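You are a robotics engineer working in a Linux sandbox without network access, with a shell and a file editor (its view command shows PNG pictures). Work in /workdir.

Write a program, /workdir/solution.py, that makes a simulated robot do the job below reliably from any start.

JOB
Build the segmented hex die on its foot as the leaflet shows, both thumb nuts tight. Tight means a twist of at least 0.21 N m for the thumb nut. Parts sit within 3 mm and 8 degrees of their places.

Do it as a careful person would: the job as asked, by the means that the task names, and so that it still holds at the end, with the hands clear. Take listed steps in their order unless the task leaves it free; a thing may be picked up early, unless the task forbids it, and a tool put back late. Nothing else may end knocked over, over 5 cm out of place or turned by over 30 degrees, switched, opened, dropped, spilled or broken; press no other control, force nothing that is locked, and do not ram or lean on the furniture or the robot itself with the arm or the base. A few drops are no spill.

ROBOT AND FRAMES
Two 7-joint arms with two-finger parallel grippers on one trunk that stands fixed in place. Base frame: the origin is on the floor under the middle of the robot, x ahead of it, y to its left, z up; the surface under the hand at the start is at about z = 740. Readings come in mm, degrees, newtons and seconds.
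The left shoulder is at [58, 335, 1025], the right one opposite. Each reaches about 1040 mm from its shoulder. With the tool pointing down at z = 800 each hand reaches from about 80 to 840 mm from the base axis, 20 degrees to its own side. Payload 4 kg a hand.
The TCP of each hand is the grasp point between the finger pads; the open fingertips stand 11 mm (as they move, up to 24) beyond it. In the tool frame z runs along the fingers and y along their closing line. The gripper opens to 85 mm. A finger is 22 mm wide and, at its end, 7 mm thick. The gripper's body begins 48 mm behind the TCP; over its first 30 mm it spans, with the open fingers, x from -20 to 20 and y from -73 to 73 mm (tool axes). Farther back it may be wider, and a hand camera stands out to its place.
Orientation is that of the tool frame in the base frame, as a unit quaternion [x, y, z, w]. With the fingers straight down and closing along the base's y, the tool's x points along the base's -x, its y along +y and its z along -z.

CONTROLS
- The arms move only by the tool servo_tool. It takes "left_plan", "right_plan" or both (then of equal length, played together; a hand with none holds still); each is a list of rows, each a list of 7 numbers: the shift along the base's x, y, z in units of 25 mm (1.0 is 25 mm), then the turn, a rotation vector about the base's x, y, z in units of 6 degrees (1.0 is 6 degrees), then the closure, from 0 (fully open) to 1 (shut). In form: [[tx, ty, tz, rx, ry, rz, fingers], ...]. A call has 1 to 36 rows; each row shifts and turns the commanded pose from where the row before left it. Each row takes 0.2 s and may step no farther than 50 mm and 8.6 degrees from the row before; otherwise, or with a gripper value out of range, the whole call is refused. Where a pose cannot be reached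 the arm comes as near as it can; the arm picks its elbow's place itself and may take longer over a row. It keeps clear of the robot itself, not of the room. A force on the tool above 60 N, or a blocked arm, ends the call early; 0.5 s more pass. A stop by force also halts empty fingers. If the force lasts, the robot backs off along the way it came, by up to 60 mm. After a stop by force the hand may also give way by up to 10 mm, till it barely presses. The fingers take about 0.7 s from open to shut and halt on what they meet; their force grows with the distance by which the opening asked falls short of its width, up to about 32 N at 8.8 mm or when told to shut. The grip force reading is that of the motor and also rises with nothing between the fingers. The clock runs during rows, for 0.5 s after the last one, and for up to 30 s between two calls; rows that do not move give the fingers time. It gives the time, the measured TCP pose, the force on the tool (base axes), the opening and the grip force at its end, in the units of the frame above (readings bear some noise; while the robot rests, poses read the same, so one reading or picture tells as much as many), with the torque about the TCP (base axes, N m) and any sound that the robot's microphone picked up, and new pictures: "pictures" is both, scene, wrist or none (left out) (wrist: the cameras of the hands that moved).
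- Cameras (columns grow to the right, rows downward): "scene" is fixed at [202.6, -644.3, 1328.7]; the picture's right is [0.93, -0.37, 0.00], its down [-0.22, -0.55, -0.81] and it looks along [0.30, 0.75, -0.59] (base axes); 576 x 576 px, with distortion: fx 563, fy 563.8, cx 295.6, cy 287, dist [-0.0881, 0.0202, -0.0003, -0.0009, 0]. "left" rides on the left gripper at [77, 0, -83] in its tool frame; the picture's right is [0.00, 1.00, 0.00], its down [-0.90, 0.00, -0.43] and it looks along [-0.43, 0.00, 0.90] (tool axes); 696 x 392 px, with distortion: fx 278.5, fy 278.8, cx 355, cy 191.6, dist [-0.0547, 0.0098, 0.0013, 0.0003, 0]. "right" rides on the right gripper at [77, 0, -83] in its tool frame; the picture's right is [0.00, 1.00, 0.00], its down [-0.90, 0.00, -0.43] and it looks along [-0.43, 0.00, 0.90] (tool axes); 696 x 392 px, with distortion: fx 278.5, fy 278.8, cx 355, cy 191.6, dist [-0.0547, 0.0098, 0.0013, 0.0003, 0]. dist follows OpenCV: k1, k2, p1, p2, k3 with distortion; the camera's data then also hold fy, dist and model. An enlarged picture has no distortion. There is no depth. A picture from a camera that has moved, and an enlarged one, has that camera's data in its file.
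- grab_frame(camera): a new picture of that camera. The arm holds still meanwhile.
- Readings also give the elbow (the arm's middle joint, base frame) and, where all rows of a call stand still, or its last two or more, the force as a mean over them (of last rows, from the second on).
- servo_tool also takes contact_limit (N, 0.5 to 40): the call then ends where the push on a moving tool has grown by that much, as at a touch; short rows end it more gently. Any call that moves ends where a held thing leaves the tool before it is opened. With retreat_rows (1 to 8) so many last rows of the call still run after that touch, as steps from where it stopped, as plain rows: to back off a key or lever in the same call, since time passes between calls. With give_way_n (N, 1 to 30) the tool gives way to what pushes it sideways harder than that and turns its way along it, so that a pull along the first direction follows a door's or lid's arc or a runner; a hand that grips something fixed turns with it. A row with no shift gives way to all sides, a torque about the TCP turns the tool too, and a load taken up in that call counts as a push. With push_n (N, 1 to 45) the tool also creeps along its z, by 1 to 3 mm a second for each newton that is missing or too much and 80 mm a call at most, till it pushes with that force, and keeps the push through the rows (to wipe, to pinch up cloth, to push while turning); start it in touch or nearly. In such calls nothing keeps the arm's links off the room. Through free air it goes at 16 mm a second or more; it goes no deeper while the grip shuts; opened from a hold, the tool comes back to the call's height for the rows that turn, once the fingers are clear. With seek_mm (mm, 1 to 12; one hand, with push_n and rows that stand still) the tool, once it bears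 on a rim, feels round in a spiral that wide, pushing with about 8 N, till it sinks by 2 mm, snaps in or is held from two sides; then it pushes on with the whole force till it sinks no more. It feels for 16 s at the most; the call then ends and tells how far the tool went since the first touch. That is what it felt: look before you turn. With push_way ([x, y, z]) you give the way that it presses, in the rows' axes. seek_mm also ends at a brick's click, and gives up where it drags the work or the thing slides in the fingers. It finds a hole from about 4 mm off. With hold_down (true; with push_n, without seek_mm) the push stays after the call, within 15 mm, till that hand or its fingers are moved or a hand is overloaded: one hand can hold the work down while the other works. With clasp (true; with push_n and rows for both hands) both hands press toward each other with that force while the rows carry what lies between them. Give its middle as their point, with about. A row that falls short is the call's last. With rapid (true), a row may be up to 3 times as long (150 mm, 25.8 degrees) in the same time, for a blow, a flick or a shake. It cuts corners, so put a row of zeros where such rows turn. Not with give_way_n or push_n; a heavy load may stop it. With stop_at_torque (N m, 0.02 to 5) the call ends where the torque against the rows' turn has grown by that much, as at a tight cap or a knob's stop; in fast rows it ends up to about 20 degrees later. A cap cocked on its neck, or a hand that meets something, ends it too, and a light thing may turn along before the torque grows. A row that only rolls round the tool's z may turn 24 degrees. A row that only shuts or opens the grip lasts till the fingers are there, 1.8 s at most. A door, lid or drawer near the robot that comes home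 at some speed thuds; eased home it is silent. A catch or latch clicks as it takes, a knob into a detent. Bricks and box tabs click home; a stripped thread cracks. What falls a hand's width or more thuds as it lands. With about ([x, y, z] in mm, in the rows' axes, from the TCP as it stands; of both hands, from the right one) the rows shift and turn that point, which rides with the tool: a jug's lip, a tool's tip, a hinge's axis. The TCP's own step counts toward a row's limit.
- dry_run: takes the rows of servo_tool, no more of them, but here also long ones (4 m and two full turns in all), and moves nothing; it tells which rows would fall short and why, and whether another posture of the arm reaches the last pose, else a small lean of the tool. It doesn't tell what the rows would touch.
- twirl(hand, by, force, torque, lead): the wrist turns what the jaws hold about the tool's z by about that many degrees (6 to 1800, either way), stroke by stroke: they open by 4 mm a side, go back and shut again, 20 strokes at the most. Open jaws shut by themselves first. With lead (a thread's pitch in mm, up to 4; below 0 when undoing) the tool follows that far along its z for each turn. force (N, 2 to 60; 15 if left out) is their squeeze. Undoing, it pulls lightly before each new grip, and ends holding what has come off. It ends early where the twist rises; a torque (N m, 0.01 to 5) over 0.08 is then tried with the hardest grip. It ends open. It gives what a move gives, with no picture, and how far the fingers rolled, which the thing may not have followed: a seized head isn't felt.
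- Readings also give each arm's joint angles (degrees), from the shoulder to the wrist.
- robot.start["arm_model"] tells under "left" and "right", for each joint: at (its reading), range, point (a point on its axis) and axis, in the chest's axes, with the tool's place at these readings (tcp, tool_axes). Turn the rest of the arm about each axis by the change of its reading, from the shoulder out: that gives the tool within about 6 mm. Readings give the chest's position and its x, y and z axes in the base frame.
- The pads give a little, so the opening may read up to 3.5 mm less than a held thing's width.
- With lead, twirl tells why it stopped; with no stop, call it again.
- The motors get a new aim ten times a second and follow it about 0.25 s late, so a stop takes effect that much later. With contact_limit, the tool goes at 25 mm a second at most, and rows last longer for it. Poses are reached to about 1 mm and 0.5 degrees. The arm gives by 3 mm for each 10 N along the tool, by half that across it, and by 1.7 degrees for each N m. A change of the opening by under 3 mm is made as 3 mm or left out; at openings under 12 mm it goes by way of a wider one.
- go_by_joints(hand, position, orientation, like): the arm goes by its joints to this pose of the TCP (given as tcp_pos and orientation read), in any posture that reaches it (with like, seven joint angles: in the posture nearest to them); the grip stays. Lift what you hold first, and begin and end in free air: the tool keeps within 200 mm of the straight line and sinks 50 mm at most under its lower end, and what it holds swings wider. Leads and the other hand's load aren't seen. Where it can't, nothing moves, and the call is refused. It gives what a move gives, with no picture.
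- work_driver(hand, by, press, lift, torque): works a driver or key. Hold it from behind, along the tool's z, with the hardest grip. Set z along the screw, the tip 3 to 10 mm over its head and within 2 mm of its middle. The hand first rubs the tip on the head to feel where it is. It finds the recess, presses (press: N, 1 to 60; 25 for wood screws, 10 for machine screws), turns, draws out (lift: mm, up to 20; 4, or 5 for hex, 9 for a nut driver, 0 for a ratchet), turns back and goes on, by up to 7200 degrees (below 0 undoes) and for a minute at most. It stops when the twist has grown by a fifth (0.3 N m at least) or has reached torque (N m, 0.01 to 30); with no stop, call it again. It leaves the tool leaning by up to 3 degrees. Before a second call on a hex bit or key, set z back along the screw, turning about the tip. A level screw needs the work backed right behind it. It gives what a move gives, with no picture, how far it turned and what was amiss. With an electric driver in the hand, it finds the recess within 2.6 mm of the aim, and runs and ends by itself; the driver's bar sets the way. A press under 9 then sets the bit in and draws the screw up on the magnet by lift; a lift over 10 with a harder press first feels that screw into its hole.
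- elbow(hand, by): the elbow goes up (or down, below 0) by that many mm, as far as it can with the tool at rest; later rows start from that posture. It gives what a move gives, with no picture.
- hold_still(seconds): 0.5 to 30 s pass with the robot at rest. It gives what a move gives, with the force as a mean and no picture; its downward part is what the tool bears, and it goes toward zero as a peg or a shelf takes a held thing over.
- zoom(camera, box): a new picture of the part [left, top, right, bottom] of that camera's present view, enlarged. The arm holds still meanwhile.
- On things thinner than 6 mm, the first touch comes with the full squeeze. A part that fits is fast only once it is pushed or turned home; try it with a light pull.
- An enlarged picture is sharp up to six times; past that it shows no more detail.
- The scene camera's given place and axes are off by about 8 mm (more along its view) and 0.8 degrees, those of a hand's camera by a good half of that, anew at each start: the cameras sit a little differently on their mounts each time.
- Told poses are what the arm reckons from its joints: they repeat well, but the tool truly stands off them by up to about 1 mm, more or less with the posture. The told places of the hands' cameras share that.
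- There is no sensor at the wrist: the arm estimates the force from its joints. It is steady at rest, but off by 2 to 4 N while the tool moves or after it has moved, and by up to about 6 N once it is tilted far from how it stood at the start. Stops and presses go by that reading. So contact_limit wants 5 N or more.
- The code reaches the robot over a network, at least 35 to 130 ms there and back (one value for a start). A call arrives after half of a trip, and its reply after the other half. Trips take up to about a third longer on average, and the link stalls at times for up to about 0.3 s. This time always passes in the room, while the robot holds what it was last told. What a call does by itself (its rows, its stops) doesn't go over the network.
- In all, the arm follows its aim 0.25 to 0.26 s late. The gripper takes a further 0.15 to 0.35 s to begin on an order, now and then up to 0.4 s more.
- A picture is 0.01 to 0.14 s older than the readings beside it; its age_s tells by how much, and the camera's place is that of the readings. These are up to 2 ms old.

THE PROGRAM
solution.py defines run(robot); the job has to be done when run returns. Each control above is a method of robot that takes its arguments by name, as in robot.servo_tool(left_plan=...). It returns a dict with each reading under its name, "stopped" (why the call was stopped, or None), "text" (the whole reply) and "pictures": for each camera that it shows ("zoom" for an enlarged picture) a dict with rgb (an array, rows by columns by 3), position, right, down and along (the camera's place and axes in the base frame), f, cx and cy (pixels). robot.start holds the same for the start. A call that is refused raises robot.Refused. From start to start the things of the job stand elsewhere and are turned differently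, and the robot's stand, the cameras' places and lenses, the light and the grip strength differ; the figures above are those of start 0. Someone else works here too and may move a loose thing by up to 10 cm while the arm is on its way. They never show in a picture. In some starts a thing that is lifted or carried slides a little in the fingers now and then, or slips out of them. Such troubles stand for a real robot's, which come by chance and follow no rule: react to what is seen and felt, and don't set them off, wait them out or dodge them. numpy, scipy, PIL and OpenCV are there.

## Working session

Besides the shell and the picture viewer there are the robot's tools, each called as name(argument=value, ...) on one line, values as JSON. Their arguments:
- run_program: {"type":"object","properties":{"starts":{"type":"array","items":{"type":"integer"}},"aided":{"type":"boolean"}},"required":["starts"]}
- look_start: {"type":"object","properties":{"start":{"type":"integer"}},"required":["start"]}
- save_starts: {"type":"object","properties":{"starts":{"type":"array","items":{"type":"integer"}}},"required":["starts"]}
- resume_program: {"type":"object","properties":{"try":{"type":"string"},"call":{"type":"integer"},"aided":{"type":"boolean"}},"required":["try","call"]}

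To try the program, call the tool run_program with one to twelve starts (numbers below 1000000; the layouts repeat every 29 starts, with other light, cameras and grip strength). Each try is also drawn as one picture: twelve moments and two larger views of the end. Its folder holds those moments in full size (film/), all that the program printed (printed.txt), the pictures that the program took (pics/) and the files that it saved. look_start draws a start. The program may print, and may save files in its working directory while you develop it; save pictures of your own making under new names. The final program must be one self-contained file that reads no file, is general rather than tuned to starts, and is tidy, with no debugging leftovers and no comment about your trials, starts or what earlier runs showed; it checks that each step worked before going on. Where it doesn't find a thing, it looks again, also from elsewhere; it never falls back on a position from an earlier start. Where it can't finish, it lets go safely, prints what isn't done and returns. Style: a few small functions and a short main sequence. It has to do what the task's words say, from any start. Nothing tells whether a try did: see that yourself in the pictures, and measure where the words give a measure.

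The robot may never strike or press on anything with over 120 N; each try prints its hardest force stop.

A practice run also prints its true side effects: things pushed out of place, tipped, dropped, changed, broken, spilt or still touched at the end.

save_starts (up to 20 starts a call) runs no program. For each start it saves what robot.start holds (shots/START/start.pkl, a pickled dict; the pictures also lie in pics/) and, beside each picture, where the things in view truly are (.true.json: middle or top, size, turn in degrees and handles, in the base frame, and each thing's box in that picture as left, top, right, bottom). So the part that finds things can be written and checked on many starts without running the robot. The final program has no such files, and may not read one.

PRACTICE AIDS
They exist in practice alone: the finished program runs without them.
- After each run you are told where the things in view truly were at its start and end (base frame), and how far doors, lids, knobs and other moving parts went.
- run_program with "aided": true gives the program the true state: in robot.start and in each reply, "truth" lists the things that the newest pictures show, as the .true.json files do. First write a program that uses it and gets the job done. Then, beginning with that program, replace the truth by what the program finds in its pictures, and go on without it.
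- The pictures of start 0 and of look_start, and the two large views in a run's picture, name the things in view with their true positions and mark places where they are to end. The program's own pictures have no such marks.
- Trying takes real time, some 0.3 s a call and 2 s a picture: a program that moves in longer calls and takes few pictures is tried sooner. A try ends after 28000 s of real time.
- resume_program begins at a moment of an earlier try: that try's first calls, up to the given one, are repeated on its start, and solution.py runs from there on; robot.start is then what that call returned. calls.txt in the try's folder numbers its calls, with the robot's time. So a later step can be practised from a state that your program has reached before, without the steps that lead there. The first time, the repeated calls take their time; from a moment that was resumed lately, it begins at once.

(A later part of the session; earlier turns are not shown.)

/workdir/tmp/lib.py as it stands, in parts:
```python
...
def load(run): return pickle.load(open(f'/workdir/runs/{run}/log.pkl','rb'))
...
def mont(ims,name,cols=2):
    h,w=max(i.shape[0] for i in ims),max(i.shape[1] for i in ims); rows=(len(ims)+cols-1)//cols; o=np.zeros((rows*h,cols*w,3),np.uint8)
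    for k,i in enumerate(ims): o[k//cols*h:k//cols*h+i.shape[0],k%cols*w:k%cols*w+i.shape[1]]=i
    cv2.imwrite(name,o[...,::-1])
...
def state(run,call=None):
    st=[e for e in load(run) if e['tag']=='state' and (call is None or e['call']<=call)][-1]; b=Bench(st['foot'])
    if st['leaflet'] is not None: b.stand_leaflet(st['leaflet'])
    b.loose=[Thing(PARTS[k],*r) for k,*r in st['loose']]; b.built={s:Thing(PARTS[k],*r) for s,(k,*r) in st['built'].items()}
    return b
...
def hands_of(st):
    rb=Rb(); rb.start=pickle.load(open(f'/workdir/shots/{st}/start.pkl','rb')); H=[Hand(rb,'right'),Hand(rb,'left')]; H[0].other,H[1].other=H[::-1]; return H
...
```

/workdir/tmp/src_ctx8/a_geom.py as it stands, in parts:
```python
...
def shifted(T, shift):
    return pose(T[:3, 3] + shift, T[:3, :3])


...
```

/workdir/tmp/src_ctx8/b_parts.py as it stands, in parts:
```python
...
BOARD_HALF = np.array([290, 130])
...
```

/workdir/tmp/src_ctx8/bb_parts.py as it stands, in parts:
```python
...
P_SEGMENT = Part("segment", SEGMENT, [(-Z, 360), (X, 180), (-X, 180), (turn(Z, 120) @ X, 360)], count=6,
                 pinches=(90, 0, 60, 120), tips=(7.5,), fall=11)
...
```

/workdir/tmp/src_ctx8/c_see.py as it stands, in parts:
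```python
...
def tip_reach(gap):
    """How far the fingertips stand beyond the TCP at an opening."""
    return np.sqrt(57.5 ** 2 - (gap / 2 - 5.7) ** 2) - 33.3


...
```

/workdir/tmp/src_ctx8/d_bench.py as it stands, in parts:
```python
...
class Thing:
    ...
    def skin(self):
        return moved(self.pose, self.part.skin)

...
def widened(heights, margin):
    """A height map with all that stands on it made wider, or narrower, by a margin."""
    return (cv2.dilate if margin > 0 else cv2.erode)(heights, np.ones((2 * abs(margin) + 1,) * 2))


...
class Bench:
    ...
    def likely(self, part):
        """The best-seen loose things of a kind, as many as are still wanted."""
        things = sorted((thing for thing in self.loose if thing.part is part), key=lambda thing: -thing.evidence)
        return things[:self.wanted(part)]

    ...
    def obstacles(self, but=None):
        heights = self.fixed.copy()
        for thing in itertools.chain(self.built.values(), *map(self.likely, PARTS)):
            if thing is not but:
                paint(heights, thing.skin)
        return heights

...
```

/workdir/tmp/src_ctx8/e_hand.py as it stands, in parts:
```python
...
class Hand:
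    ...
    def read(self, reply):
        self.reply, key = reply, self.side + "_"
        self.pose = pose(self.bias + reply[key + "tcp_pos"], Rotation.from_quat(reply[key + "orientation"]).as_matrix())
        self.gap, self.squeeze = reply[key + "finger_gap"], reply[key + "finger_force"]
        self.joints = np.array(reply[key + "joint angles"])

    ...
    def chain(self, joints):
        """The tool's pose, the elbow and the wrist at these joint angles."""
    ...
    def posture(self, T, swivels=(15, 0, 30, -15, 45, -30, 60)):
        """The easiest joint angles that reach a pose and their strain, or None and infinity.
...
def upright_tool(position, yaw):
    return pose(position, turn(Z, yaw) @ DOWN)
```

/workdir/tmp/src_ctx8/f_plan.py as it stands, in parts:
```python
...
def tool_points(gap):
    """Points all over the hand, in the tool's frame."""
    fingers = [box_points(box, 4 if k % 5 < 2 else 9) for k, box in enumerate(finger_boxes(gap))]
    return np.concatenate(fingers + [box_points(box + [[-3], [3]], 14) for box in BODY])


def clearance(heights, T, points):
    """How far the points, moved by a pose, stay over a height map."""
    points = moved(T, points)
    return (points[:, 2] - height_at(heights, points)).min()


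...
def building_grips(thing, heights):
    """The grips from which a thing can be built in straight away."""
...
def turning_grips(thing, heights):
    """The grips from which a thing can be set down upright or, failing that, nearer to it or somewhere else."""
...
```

```bash
cd /workdir && cat > tmp/t21.py <<'E'
exec(open('/workdir/tmp/lib.py').read())
run='025_start96'; B=state(run,240); H=hands_of(9)
t=[t for t in B.likely(P_SEGMENT)][0]; print(t.pose, B.foot, BOARD_HALF)
for h in H: h.joints=h.posture(upright_tool([430,230*h.sign,1060],20*h.sign))[0]; h.pose=h.aim=h.chain(h.joints)[0]
heights=widened(B.obstacles(but=t),2)
print('skin', t.skin.min(0), t.skin.max(0))
print(len(building_grips(t,heights)))
G=turning_grips(t,heights); print(len(G))
for m in G[:10]:
    tool=m.T@m.G; print(m.cost,m.width,tool[:3,2],tool[:3,1],m.downs,[h.posture(tool)[1] for h in H])
heights=B.obstacles(but=t); skin=t.skin
crest = skin[skin[:, 2] > skin[:, 2].max() - 1.5]
top=min(crest,key=lambda p:np.linalg.norm(p-t.centre))
for yaw in range(0,360,30):
    tool=upright_tool(top+tip_reach(0)*Z,yaw); print(yaw,clearance(heights,shifted(tool,Z),tool_points(0)),[h.posture(tool)[1] for h in H])
E
ls shots; python tmp/t21.py; ls runs/025_start96/pics | tail -3; cat src/b_parts.py src/bb_parts.py
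```

```text
0
1
10
11
12
13
14
15
16
17
18
19
2
29
3
30
32
33
34
37
4
41
5
6
7
8
9
[[   0.07    0.88    0.47  253.01]
 [   0.04    0.46   -0.89 -239.13]
 [  -1.      0.08    0.    746.01]
 [   0.      0.      0.      1.  ]] [[  0.     1.     0.   404.49]
 [ -1.     0.     0.   -39.68]
 [  0.     0.     1.   775.28]
 [  0.     0.     0.     1.  ]] [290 130]
skin [ 235.19 -259.34  739.28] [ 271.15 -218.64  753.26]
0
0
0 14.04427661282 [inf, inf]
30 14.04427661282 [inf, inf]
60 14.04427661282 [inf, inf]
90 14.04427661282 [inf, inf]
120 14.04427661282 [inf, inf]
150 14.04427661282 [inf, inf]
180 14.04427661282 [inf, inf]
210 14.04427661282 [inf, inf]
240 14.04427661282 [inf, inf]
270 14.04427661282 [inf, inf]
300 14.04427661282 [inf, inf]
330 14.04427661282 [inf, inf]
442_zoom.png
444_zoom.json
444_zoom.png


# ---------------------------------------------------------------- the kit

def hexagon(apothem):
    return [(60 * i, apothem) for i in range(6)]


def rectangle(half_length, half_width):
    return [(0, half_length), (90, half_width), (180, half_length), (270, half_width)]


def prism(sides, low, high, chamfer, at=(0, 0)):
    c = chamfer
    return Loft([(-c - 1, low), (-c, low), (0, low + c), (0, high - c), (-c, high), (-c - 1, high)], sides, at)


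def tube(inner, outer, half, inner_chamfer, outer_chamfer):
    a, b, middle = inner_chamfer, outer_chamfer, (inner + outer) / 2
    return Loft([(middle, -half), (outer - b, -half), (outer, b - half), (outer, half - b), (outer - b, half),
                 (inner + a, half), (inner, half - a), (inner, a - half), (inner + a, -half), (middle, -half)])


def bore(radius, half, x=0):
    return Loft([(radius + 2, half), (radius + 1, half), (radius, half - 1), (radius, 1 - half),
                 (radius + 1, -half), (radius + 2, -half)], at=(x, 0), hollow=True)


def stud(x):
    return Loft([(9, 0), (7, 0), (7, 36.5), (6.5, 37), (4, 37), (4, 58.1), (3, 60), (0, 60)], at=(x, 0))


STUD_X, STUD_TOP = 50, 60
BOARD_Z, TABLE_Z = -24, -36
BOARD_HALF = np.array([290, 130])
SEGMENT_RADIUS = 17.15

FOOT = Shape(prism(rectangle(66, 40), BOARD_Z, 0, 0.6),
             Loft([(27, 0), (25.5, 0), (24.35, -1.15), (24.35, -8), (0, -8)], hollow=True),
             Loft([(2, -8), (0, -8), (0, -1.15), (-1.15, 0), (-3, 0)], hexagon(10.17)),
             stud(-STUD_X), stud(STUD_X), spacing=2.5)
SEGMENT = Shape(prism([(a, 23.81 - SEGMENT_RADIUS * np.cos(np.radians(a))) for a in range(-25, 26, 10)]
                      + [(120, 8.465), (180, 6.8), (240, 8.465)], -18, 18, 0.9))
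RING = Shape(tube(24.45, 29.5, 13, 1.4, 0.6))
BAR = Shape(prism(hexagon(10), -30, 30, 1.45))
WASHER = Shape(tube(12.2, 23.4, 4.5, 1, 0.6))
PLATE = Shape(prism(rectangle(63, 22), -4.5, 4.5, 0.6), bore(12.45, 4.5), bore(4.65, 4.5, -STUD_X),
              bore(4.65, 4.5, STUD_X), spacing=2.5)
NUT = Shape(Loft([(6, -8), (7.4, -8), (8, -7.4), (8, -2), (13.1, -2), (13.7, -1.3), (13.7, 7.3), (13.1, 8),
                  (4.9, 8), (4.3, 7.4), (4.3, -7.4), (4.9, -8), (6, -8)]))
LEAFLET_HALF, LEAFLET_LEAN = np.array([148.5, 210]), 30
LEAFLET = Shape(prism(rectangle(*LEAFLET_HALF), -1, 0, 0.2), spacing=6)


def angles(span, step):
    return np.linspace(-span / 2, span / 2, max(1, round(span / step)), endpoint=False)


class Part:
    """A kind of thing.

    stances: the ways it rests, as (its own direction that points down, the range of yaw that looks different).
    folds, flips: its symmetry about its axis, and whether it is the same upside down.
    pinches: the turns about its axis at which the jaws can hold it; the first suits building it in.
    tips: how high over its middle the fingertips may be for that, the best first.
    entry: how high over the foot the things stand that it is lowered over or between.
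    fall: how high over its seat it may be let go.
    """

    def __init__(self, name, shape, stances, count=1, folds=1, flips=True, pinches=(0,), tips=(), entry=28, fall=0):
        self.name, self.shape, self.count, self.pinches, self.tips = name, shape, count, pinches, tips
        self.round, self.flips, self.entry, self.fall = folds > 6, flips, entry, fall
        self.spins = [pose(rotation=turn(Z, 360 * k / folds)) for k in range(folds)]
        self.planes = ConvexHull(shape.points).equations
        thinned = np.unique(np.round(shape.points / 3), axis=0, return_index=True)[1]
        self.skin, self.normals = shape.points[thinned], (shape.first + shape.second)[thinned]
        spread = np.random.default_rng(0).uniform(self.skin.min(0), self.skin.max(0), (600, 3))
        self.core, self.half = spread[shape.contains(spread)], shape.points[:, 2].max()
        self.rests = [[turn(Z, yaw) @ aligning(down, -Z) for yaw in angles(span, 230 / shape.radius)]
                      for down, span in stances]

    def tumbles(self):
        """Turns that cover all the ways it may have fallen, in groups by how far its axis leans."""
        step = np.clip(230 / self.shape.radius, 7, 15)
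        rolls = angles(360 / len(self.spins), max(7, 230 / np.abs(self.skin[:, :2]).max()))
        return [[turn(Z, yaw) @ turn(Y, lean) @ turn(Z, roll)
                 for yaw in angles(360, step / np.sin(np.radians(lean))) for roll in rolls]
                for lean in np.arange(step / 2, 90 if self.flips else 180, step)]

    def encloses(self, points, depth=1):
        return (points @ self.planes[:, :3].T + self.planes[:, 3]).max(1) < -depth

    def alike(self, T):
        """The poses that look the same as this one."""
        if self.round and abs(T[2, 2]) < 0.995:
            T = T @ pose(rotation=turn(Z, heading(T[2])))
        ends = [T, T @ pose(rotation=turn(X, 180))] if self.flips else [T]
        return [end @ spin for end in ends for spin in self.spins]


def tipped(degrees):
    return turn(Y, degrees) @ -Z


P_FOOT = Part("foot", FOOT, [(-Z, 180)])
P_LEAFLET = Part("leaflet", LEAFLET, [(tipped(90 - LEAFLET_LEAN), 40)])
P_SEGMENT = Part("segment", SEGMENT, [(-Z, 360), (X, 180), (-X, 180), (turn(Z, 120) @ X, 360)], count=6,
                 pinches=(90, 0, 60, 120), tips=(7.5,), fall=11)
P_RING = Part("stress ring", RING, [(-Z, 0), (tipped(20), 360), (X, 180)], folds=24, tips=(-3, 3))
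P_BAR = Part("hex bar", BAR, [(-Z, 60), (X, 180)], folds=6, pinches=(30, 0), tips=(8, 18))
P_WASHER = Part("washer", WASHER, [(-Z, 0), (tipped(25), 360), (X, 180)], folds=24, tips=(-2.8, -0.5),
                entry=STUD_TOP)
P_PLATE = Part("clamp plate", PLATE, [(-Z, 180)], folds=2, tips=(-2.8,), entry=STUD_TOP)
P_NUT = Part("thumb nut", NUT, [(-Z, 0), (Z, 0), (tipped(24), 360), (tipped(50), 360), (X, 360)], count=2,
             folds=24, flips=False, tips=(-2.5, 0.5), entry=STUD_TOP, fall=9)
PARTS = P_SEGMENT, P_RING, P_BAR, P_WASHER, P_PLATE, P_NUT

# The leaflet's order, with each place in the foot's frame.
PLACES = [*((P_SEGMENT, pose(rotation=turn(Z, 60 * k)) @ pose([SEGMENT_RADIUS + 0.15, 0, 10]))
            for k in (0, 2, 4, 1, 3, 5)),
          (P_RING, pose([0, 0, 13])), (P_BAR, pose([0, 0, 30])), (P_WASHER, pose([0, 0, 32.5])),
          (P_PLATE, pose([0, 0, 41.5])), (P_NUT, pose([-STUD_X, 0, 54])), (P_NUT, pose([STUD_X, 0, 54]))]
```

```bash
cd /workdir && cat src/a_geom.py | sed -n 1,110p; cat tmp/mkmodes.py; cat tmp/modes.py | head -60; cat build.py
```

```text
"""Builds the segmented hex die on its foot.

The hand cameras are calibrated on the foot, and the parts are found by fitting their edges to the pictures.
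Each part is taken, stood upright if need be, lined up by sight, lowered by touch and then inspected.
Lengths are in mm, angles in degrees, and poses are 4 x 4 matrices in the base frame unless told otherwise.
"""
import collections
import contextlib
import copy
import functools
import itertools

import cv2
import numpy as np
from scipy.optimize import least_squares
from scipy.spatial import ConvexHull
from scipy.spatial.transform import Rotation

# ---------------------------------------------------------------- geometry

X, Y, Z = np.eye(3)


def unit(v):
    v = np.asarray(v, float)
    return v / np.maximum(np.linalg.norm(v, axis=-1, keepdims=True), 1e-9)


def turn(axis, degrees):
    """Rotation matrix about an axis."""
    return cv2.Rodrigues(unit(axis) * np.radians(degrees))[0]


def rotvec(matrix):
    """Rotation vector of a matrix, in degrees."""
    return Rotation.from_matrix(matrix).as_rotvec(degrees=True)


def pose(position=(0, 0, 0), rotation=np.eye(3)):
    T = np.eye(4)
    T[:3, :3], T[:3, 3] = rotation, position
    return T


def twist(v):
    """Small motion from a shift (mm) and a rotation vector (radians)."""
    return pose(v[:3], cv2.Rodrigues(np.array(v[3:6], float))[0])


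def inverse(T):
    return pose(-T[:3, :3].T @ T[:3, 3], T[:3, :3].T)


def moved(T, points):
    return np.asarray(points, float) @ T[:3, :3].T + T[:3, 3]


def shifted(T, shift):
    return pose(T[:3, 3] + shift, T[:3, :3])


def angle_between(a, b):
    return np.degrees(np.arccos(np.clip(unit(a) @ unit(b), -1, 1)))


def heading(v):
    """The turn about z from x to a direction."""
    return np.degrees(np.arctan2(v[1], v[0]))


def apart(A, B):
    """The distance and the angle between two poses."""
    return np.linalg.norm(A[:3, 3] - B[:3, 3]), np.linalg.norm(rotvec(A[:3, :3] @ B[:3, :3].T))


def aligning(a, b):
    """The smallest rotation that takes direction a to direction b."""
    axis = np.cross(a, b)
    if np.linalg.norm(axis) < 1e-6:
        axis = np.cross(a, [0.3, 0.9, 0.1])
    return turn(axis, angle_between(a, b))


RIDGE, VALLEY, SMOOTH = range(3)


class Loft:
    """A convex outline swept through a profile of (offset, height) pairs.

    The profile runs with the material on its left. `sides` holds (direction in degrees, distance)
    of the outline's sides; without it the outline is a point, and the loft is a turned shape.
    """

    def __init__(self, profile, sides=None, at=(0, 0), hollow=False):
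        self.profile, self.at, self.hollow = np.array(profile, float), np.array(at, float), hollow
        self.round = sides is None
        count = int(np.clip(self.profile[:, 0].max() * 3, 24, 60)) // 4 * 4
        sides = np.array([(360 * i / count, 0) for i in range(count)] if self.round else sides, float)
        self.normals = np.c_[np.cos(np.radians(sides[:, 0])), np.sin(np.radians(sides[:, 0]))]
        self.distances = sides[:, 1]

    def corners(self, offset, height):
        pairs = np.stack([self.normals, np.roll(self.normals, 1, 0)], 1)
        if self.round:
            flat = unit(pairs.sum(1)) * offset * (1 + 3.3 / len(pairs) ** 2)
        else:
            reach = np.c_[self.distances, np.roll(self.distances, 1)] + offset
            flat = np.linalg.solve(pairs, reach[..., None])[..., 0]
        return np.c_[flat + self.at, np.full(len(flat), height)]

"""mkmodes.py start=mode ...: writes tmp/modes.py, which keys dev modes on the start's readings"""
import sys,pickle
M={}
for a in sys.argv[1:]:
    s,m=a.split('='); st=pickle.load(open(f'/workdir/shots/{s}/start.pkl','rb')); M[tuple(st['left_tcp_pos'])+tuple(st['right_tcp_pos'])]=(m,int(s))
open('/workdir/tmp/modes.py','w').write('MODES=%r\n'%M+open('/workdir/tmp/x7.py').read())
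MODES={(467.5, 277.0, 1058.9, 374.6, -39.4, 1070.5): ('late', 29), (433.3, 154.4, 1054.8, 502.3, -207.4, 1010.7): ('late', 30), (491.7, 231.7, 1042.6, 478.1, -258.2, 1012.8): ('late', 32), (479.2, 255.7, 1015.6, 443.2, -120.6, 1076.6): ('late', 33), (514.5, 176.0, 1013.8, 467.0, -277.3, 1016.9): ('early', 34), (506.6, 197.6, 1050.5, 466.9, -278.4, 1020.8): ('early', 37), (484.8, 246.2, 1016.9, 519.8, -157.0, 1029.9): ('early', 41)}
MODE=[None]; _run2=run
def run(robot):
    global ORDER,run_down,turn_on,glide,line_up,RNG,CAP
    key=np.r_[robot.start['left_tcp_pos'],robot.start['right_tcp_pos']]
    mode,seed=next((v for k,v in MODES.items() if np.abs(key-k).max()<0.35),('normal',0)); note('MODE',mode); RNG=np.random.default_rng(seed+int(T0)%1000)
    if mode=='twist': ORDER=lambda b,h,s:10 if 9 in b.built else 9; run_down=twist_test
    if mode=='stress':
        run_down=lambda *a:None; turn_on=fake_turn; glide=drop_glide; line_up=drop_line_up; ORDER=arm_drop; CAP=3600
    if mode in('early','late'):
        run_down=lambda *a:None; turn_on=fake_turn; glide=drop_glide; line_up=drop_line_up; CAP=4200; N=collections.Counter()
        def ORDER(b,h,s):
            if mode=='early' and s>5: raise Done
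            N.update(DROP['done']); DROP['done']=set(); DROP['bench']=b; DROP['step']=s
            most=(3 if s in(3,4,5) else 0) if mode=='early' else {6:2,7:2,8:2,9:1,10:1,11:1}.get(s,0)
            DROP['phase']=None if N[s]>=most else RNG.choice(['transit','transit','over']); DROP['want']=RNG.uniform(5,50); return s
    if mode in('plate','nut'):
        run_down=lambda *a:None; turn_on=fake_turn; glide=drop_glide; line_up=drop_line_up; CAP=3300
        def ORDER(b,h,s):
            step=9 if mode=='plate' or 9 not in b.built else 10 if 10 not in b.built else 11
            if step in b.built: raise Done
            DROP['bench']=b; DROP['n']=DROP.get('n',0)+len(DROP['done']); DROP['done']=set(); DROP['step']=step
            DROP['phase']=None if DROP['n']>=6 or mode=='nut' and step==9 else RNG.choice(['transit','transit','transit','over']) if mode=='nut' else 'transit'
            DROP['want']=RNG.uniform(25,75); return step
    _run2(robot)
DROP={'phase':None,'done':set()}
def arm_drop(bench,hands,step):
    DROP['step']=step; DROP['bench']=bench
    DROP['phase']=None if step in DROP['done'] else RNG.choice(['transit','transit','over'])
    return step
def fake_turn(bench,hand,step,nut):
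    bench.forget(nut_on_stud(bench,step)); bench.built[step]=Thing(P_NUT,bench.place(step)); raise Trouble('(faked nut)')
def do_drop(hand,via,what):
    DROP['done'].add(DROP['step']); DROP['phase']=None; name=hand.load.part.name; hand.load=None; gap=hand.gap
    if len(via)>1: hand.line(via[-2],35,via[:-2])
    hand.closure=1-(gap+7)/85; hand.line(via[-1],6); note('FORCED DROP',name,what,hand.pose[:3,3]-DROP['bench'].foot[:3,3]); hand.jaws(0)
    raise Trouble(f'forced drop of {name}')
_glide=glide; _line_up=line_up
def drop_glide(hand,goal,heights):
    if DROP['phase']!='transit' or np.linalg.norm((goal[:3,3]-DROP['bench'].foot[:3,3])[:2])>60: return _glide(hand,goal,heights)
    out=[]; hand.line=lambda T,step,via:out.extend(via+[T]); _glide(hand,goal,heights); del hand.line
    d=np.array([np.linalg.norm((T[:3,3]-goal[:3,3])[:2]) for T in out]); want=DROP.get('want') or RNG.uniform(5,90)
    do_drop(hand,out[:max(2,int(np.abs(d-want).argmin())+1)],'transit')
def drop_line_up(bench,hand,place,over):
    if DROP['phase']=='over': do_drop(hand,[shifted(hand.aim,[*RNG.normal(0,2,2),0])],'over')
    return _line_up(bench,hand,place,over)
def twist_test(hand,seat,rise):
    for count in range(7): stroke(hand,seat+(rise-count)*Z,1.0)
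    side=hand.side; tq=lambda:hand.reply[side+'_torque'][2]; at=seat+(0.6)*Z; last=[0]
    def theta(tag):
        r=hand.robot.grab_frame(camera=side); y=[t['yaw'] for t in r.get('truth') or [] if t['name']=='thumb nut' and np.linalg.norm(t['centre']-seat)<20]
        d=(last[0]-y[0]+180)%360-180 if y else 0; last[0]=y[0] if y else 0
        note(tag,y,'went',d,'tq',tq(),'grip',hand.reply[side+'_finger_force'],'j7',hand.joints[6],'t',hand.reply['clock']); return d
    def roll(deg,step):
        n=int(np.ceil(abs(deg)/step)); hand.call('servo_tool',hand.aim@pose(rotation=turn(Z,deg)),**{side+'_plan':[[0,0,0,0,0,-deg/n/6,hand.closure]]*n})
    def regrip(gap,to=-135):
        hand.jaws(35.4); hand.move(over_nut(at,np.degrees(np.arctan2(-hand.aim[1,0],-hand.aim[0,0])))); hand.roll(to-hand.joints[6]*hand.sign); hand.jaws(gap)
    def release(gap):
        a=tq(); hand.jaws(35.4); note('RELEASE twist',a-tq()); hand.jaws(gap)
    LIGHT=25.8
"""build.py [final] | [RUN CALL] [+extra.py]: concatenates the sources into solution.py"""
import sys,glob,pickle,base64,re
args=sys.argv[1:]; src=''.join(open(f).read() for f in sorted(glob.glob('/workdir/src/*.py')))
extra=''.join(open(a[1:]).read() for a in args if a[0]=='+'); args=[a for a in args if a[0]!='+']
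if args==['final']:
    src=src.replace('restored(hands) or explore(hands)  #D','explore(hands)')
    src=''.join(l for l in src.splitlines(True) if not l.rstrip().endswith('#D'))
else:
    src+='\n'+open('/workdir/tmp/dbg.py').read()+extra
    if args:
        st=[e for e in pickle.load(open(f'/workdir/runs/{args[0]}/log.pkl','rb')) if e['tag']=='state' and e['call']==int(args[1])][0]
        src+='STATE=%r\n'%base64.b64encode(pickle.dumps(st))
open('/workdir/solution.py','w').write(src); compile(src,'solution.py','exec'); print(len(src.splitlines()),'lines')
```

View /workdir/runs/025_start96/film.png

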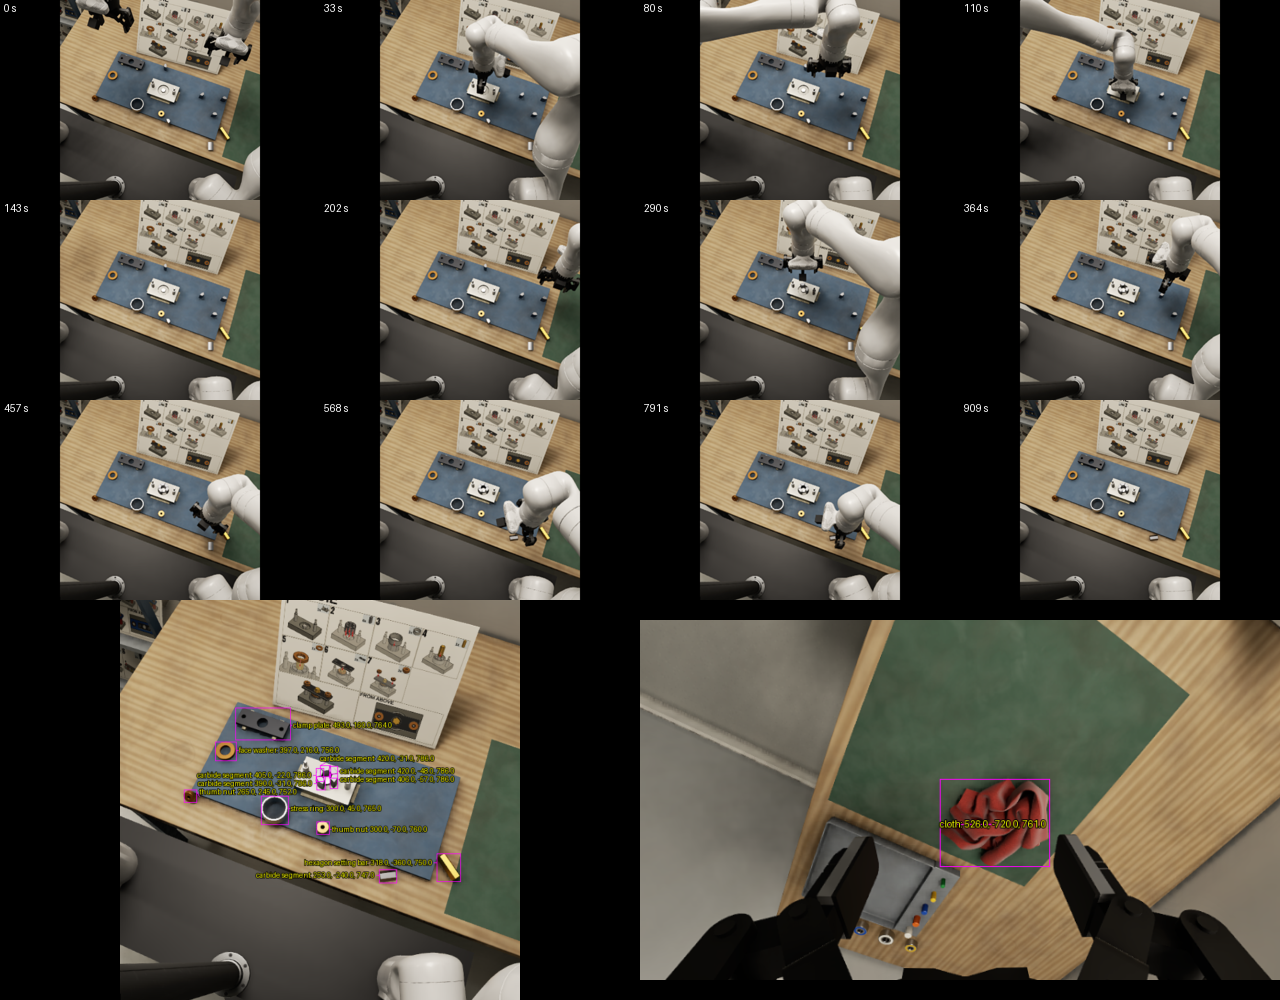

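```bash
cd /workdir; nproc
```

```text
2
```

```bash
cd /workdir && cat > tmp/t22.py <<'E'
exec(open('/workdir/tmp/lib.py').read())
ims=[]
for st in (0,9,10,2,4,17):
    s=pickle.load(open(f'shots/{st}/start.pkl','rb')); p=s['pictures']['scene']
    tr=json.load(open(glob.glob(f'shots/{st}/pics/*scene*.true.json')[0])); 
    tr=tr if isinstance(tr,list) else tr.get('things') or list(tr.values())[0]
    f=[t for t in tr if t['name']=='die foot'][0]; c=np.array(f.get('centre') or f.get('middle'))
    R=np.array([p['right'],p['down'],p['along']]); K=np.array([[p['f'],0,p['cx']],[0,p.get('fy',p['f']),p['cy']],[0,0,1]])
    gx,gy=np.meshgrid(np.arange(-300,400.)[::-1]+c[0],np.arange(-500,500.)[::-1]+c[1],indexing='ij')
    P=np.dstack([gx,gy,np.full(gx.shape,740.)]).reshape(-1,3)
    uv=cv2.projectPoints((P-p['position'])@R.T,np.zeros(3),np.zeros(3),K,np.array(p['dist']))[0].reshape(*gx.shape,2).astype(np.float32)
    im=cv2.remap(np.ascontiguousarray(p['rgb']),uv[...,0],uv[...,1],1)
    for x in (-130,-180,-200,-220): im[399-x,::6]=(255,0,0)
    print(st,c); ims.append(im[330:,150:850])
mont(ims,'tmp/a.png')
E
python tmp/t22.py
```

```text
0 [505.  60. 794.]
9 [405. -40. 794.]
10 [455. -90. 794.]
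2 [505.  10. 794.]
4 [455.  60. 794.]
17 [ 505. -140.  794.]
```

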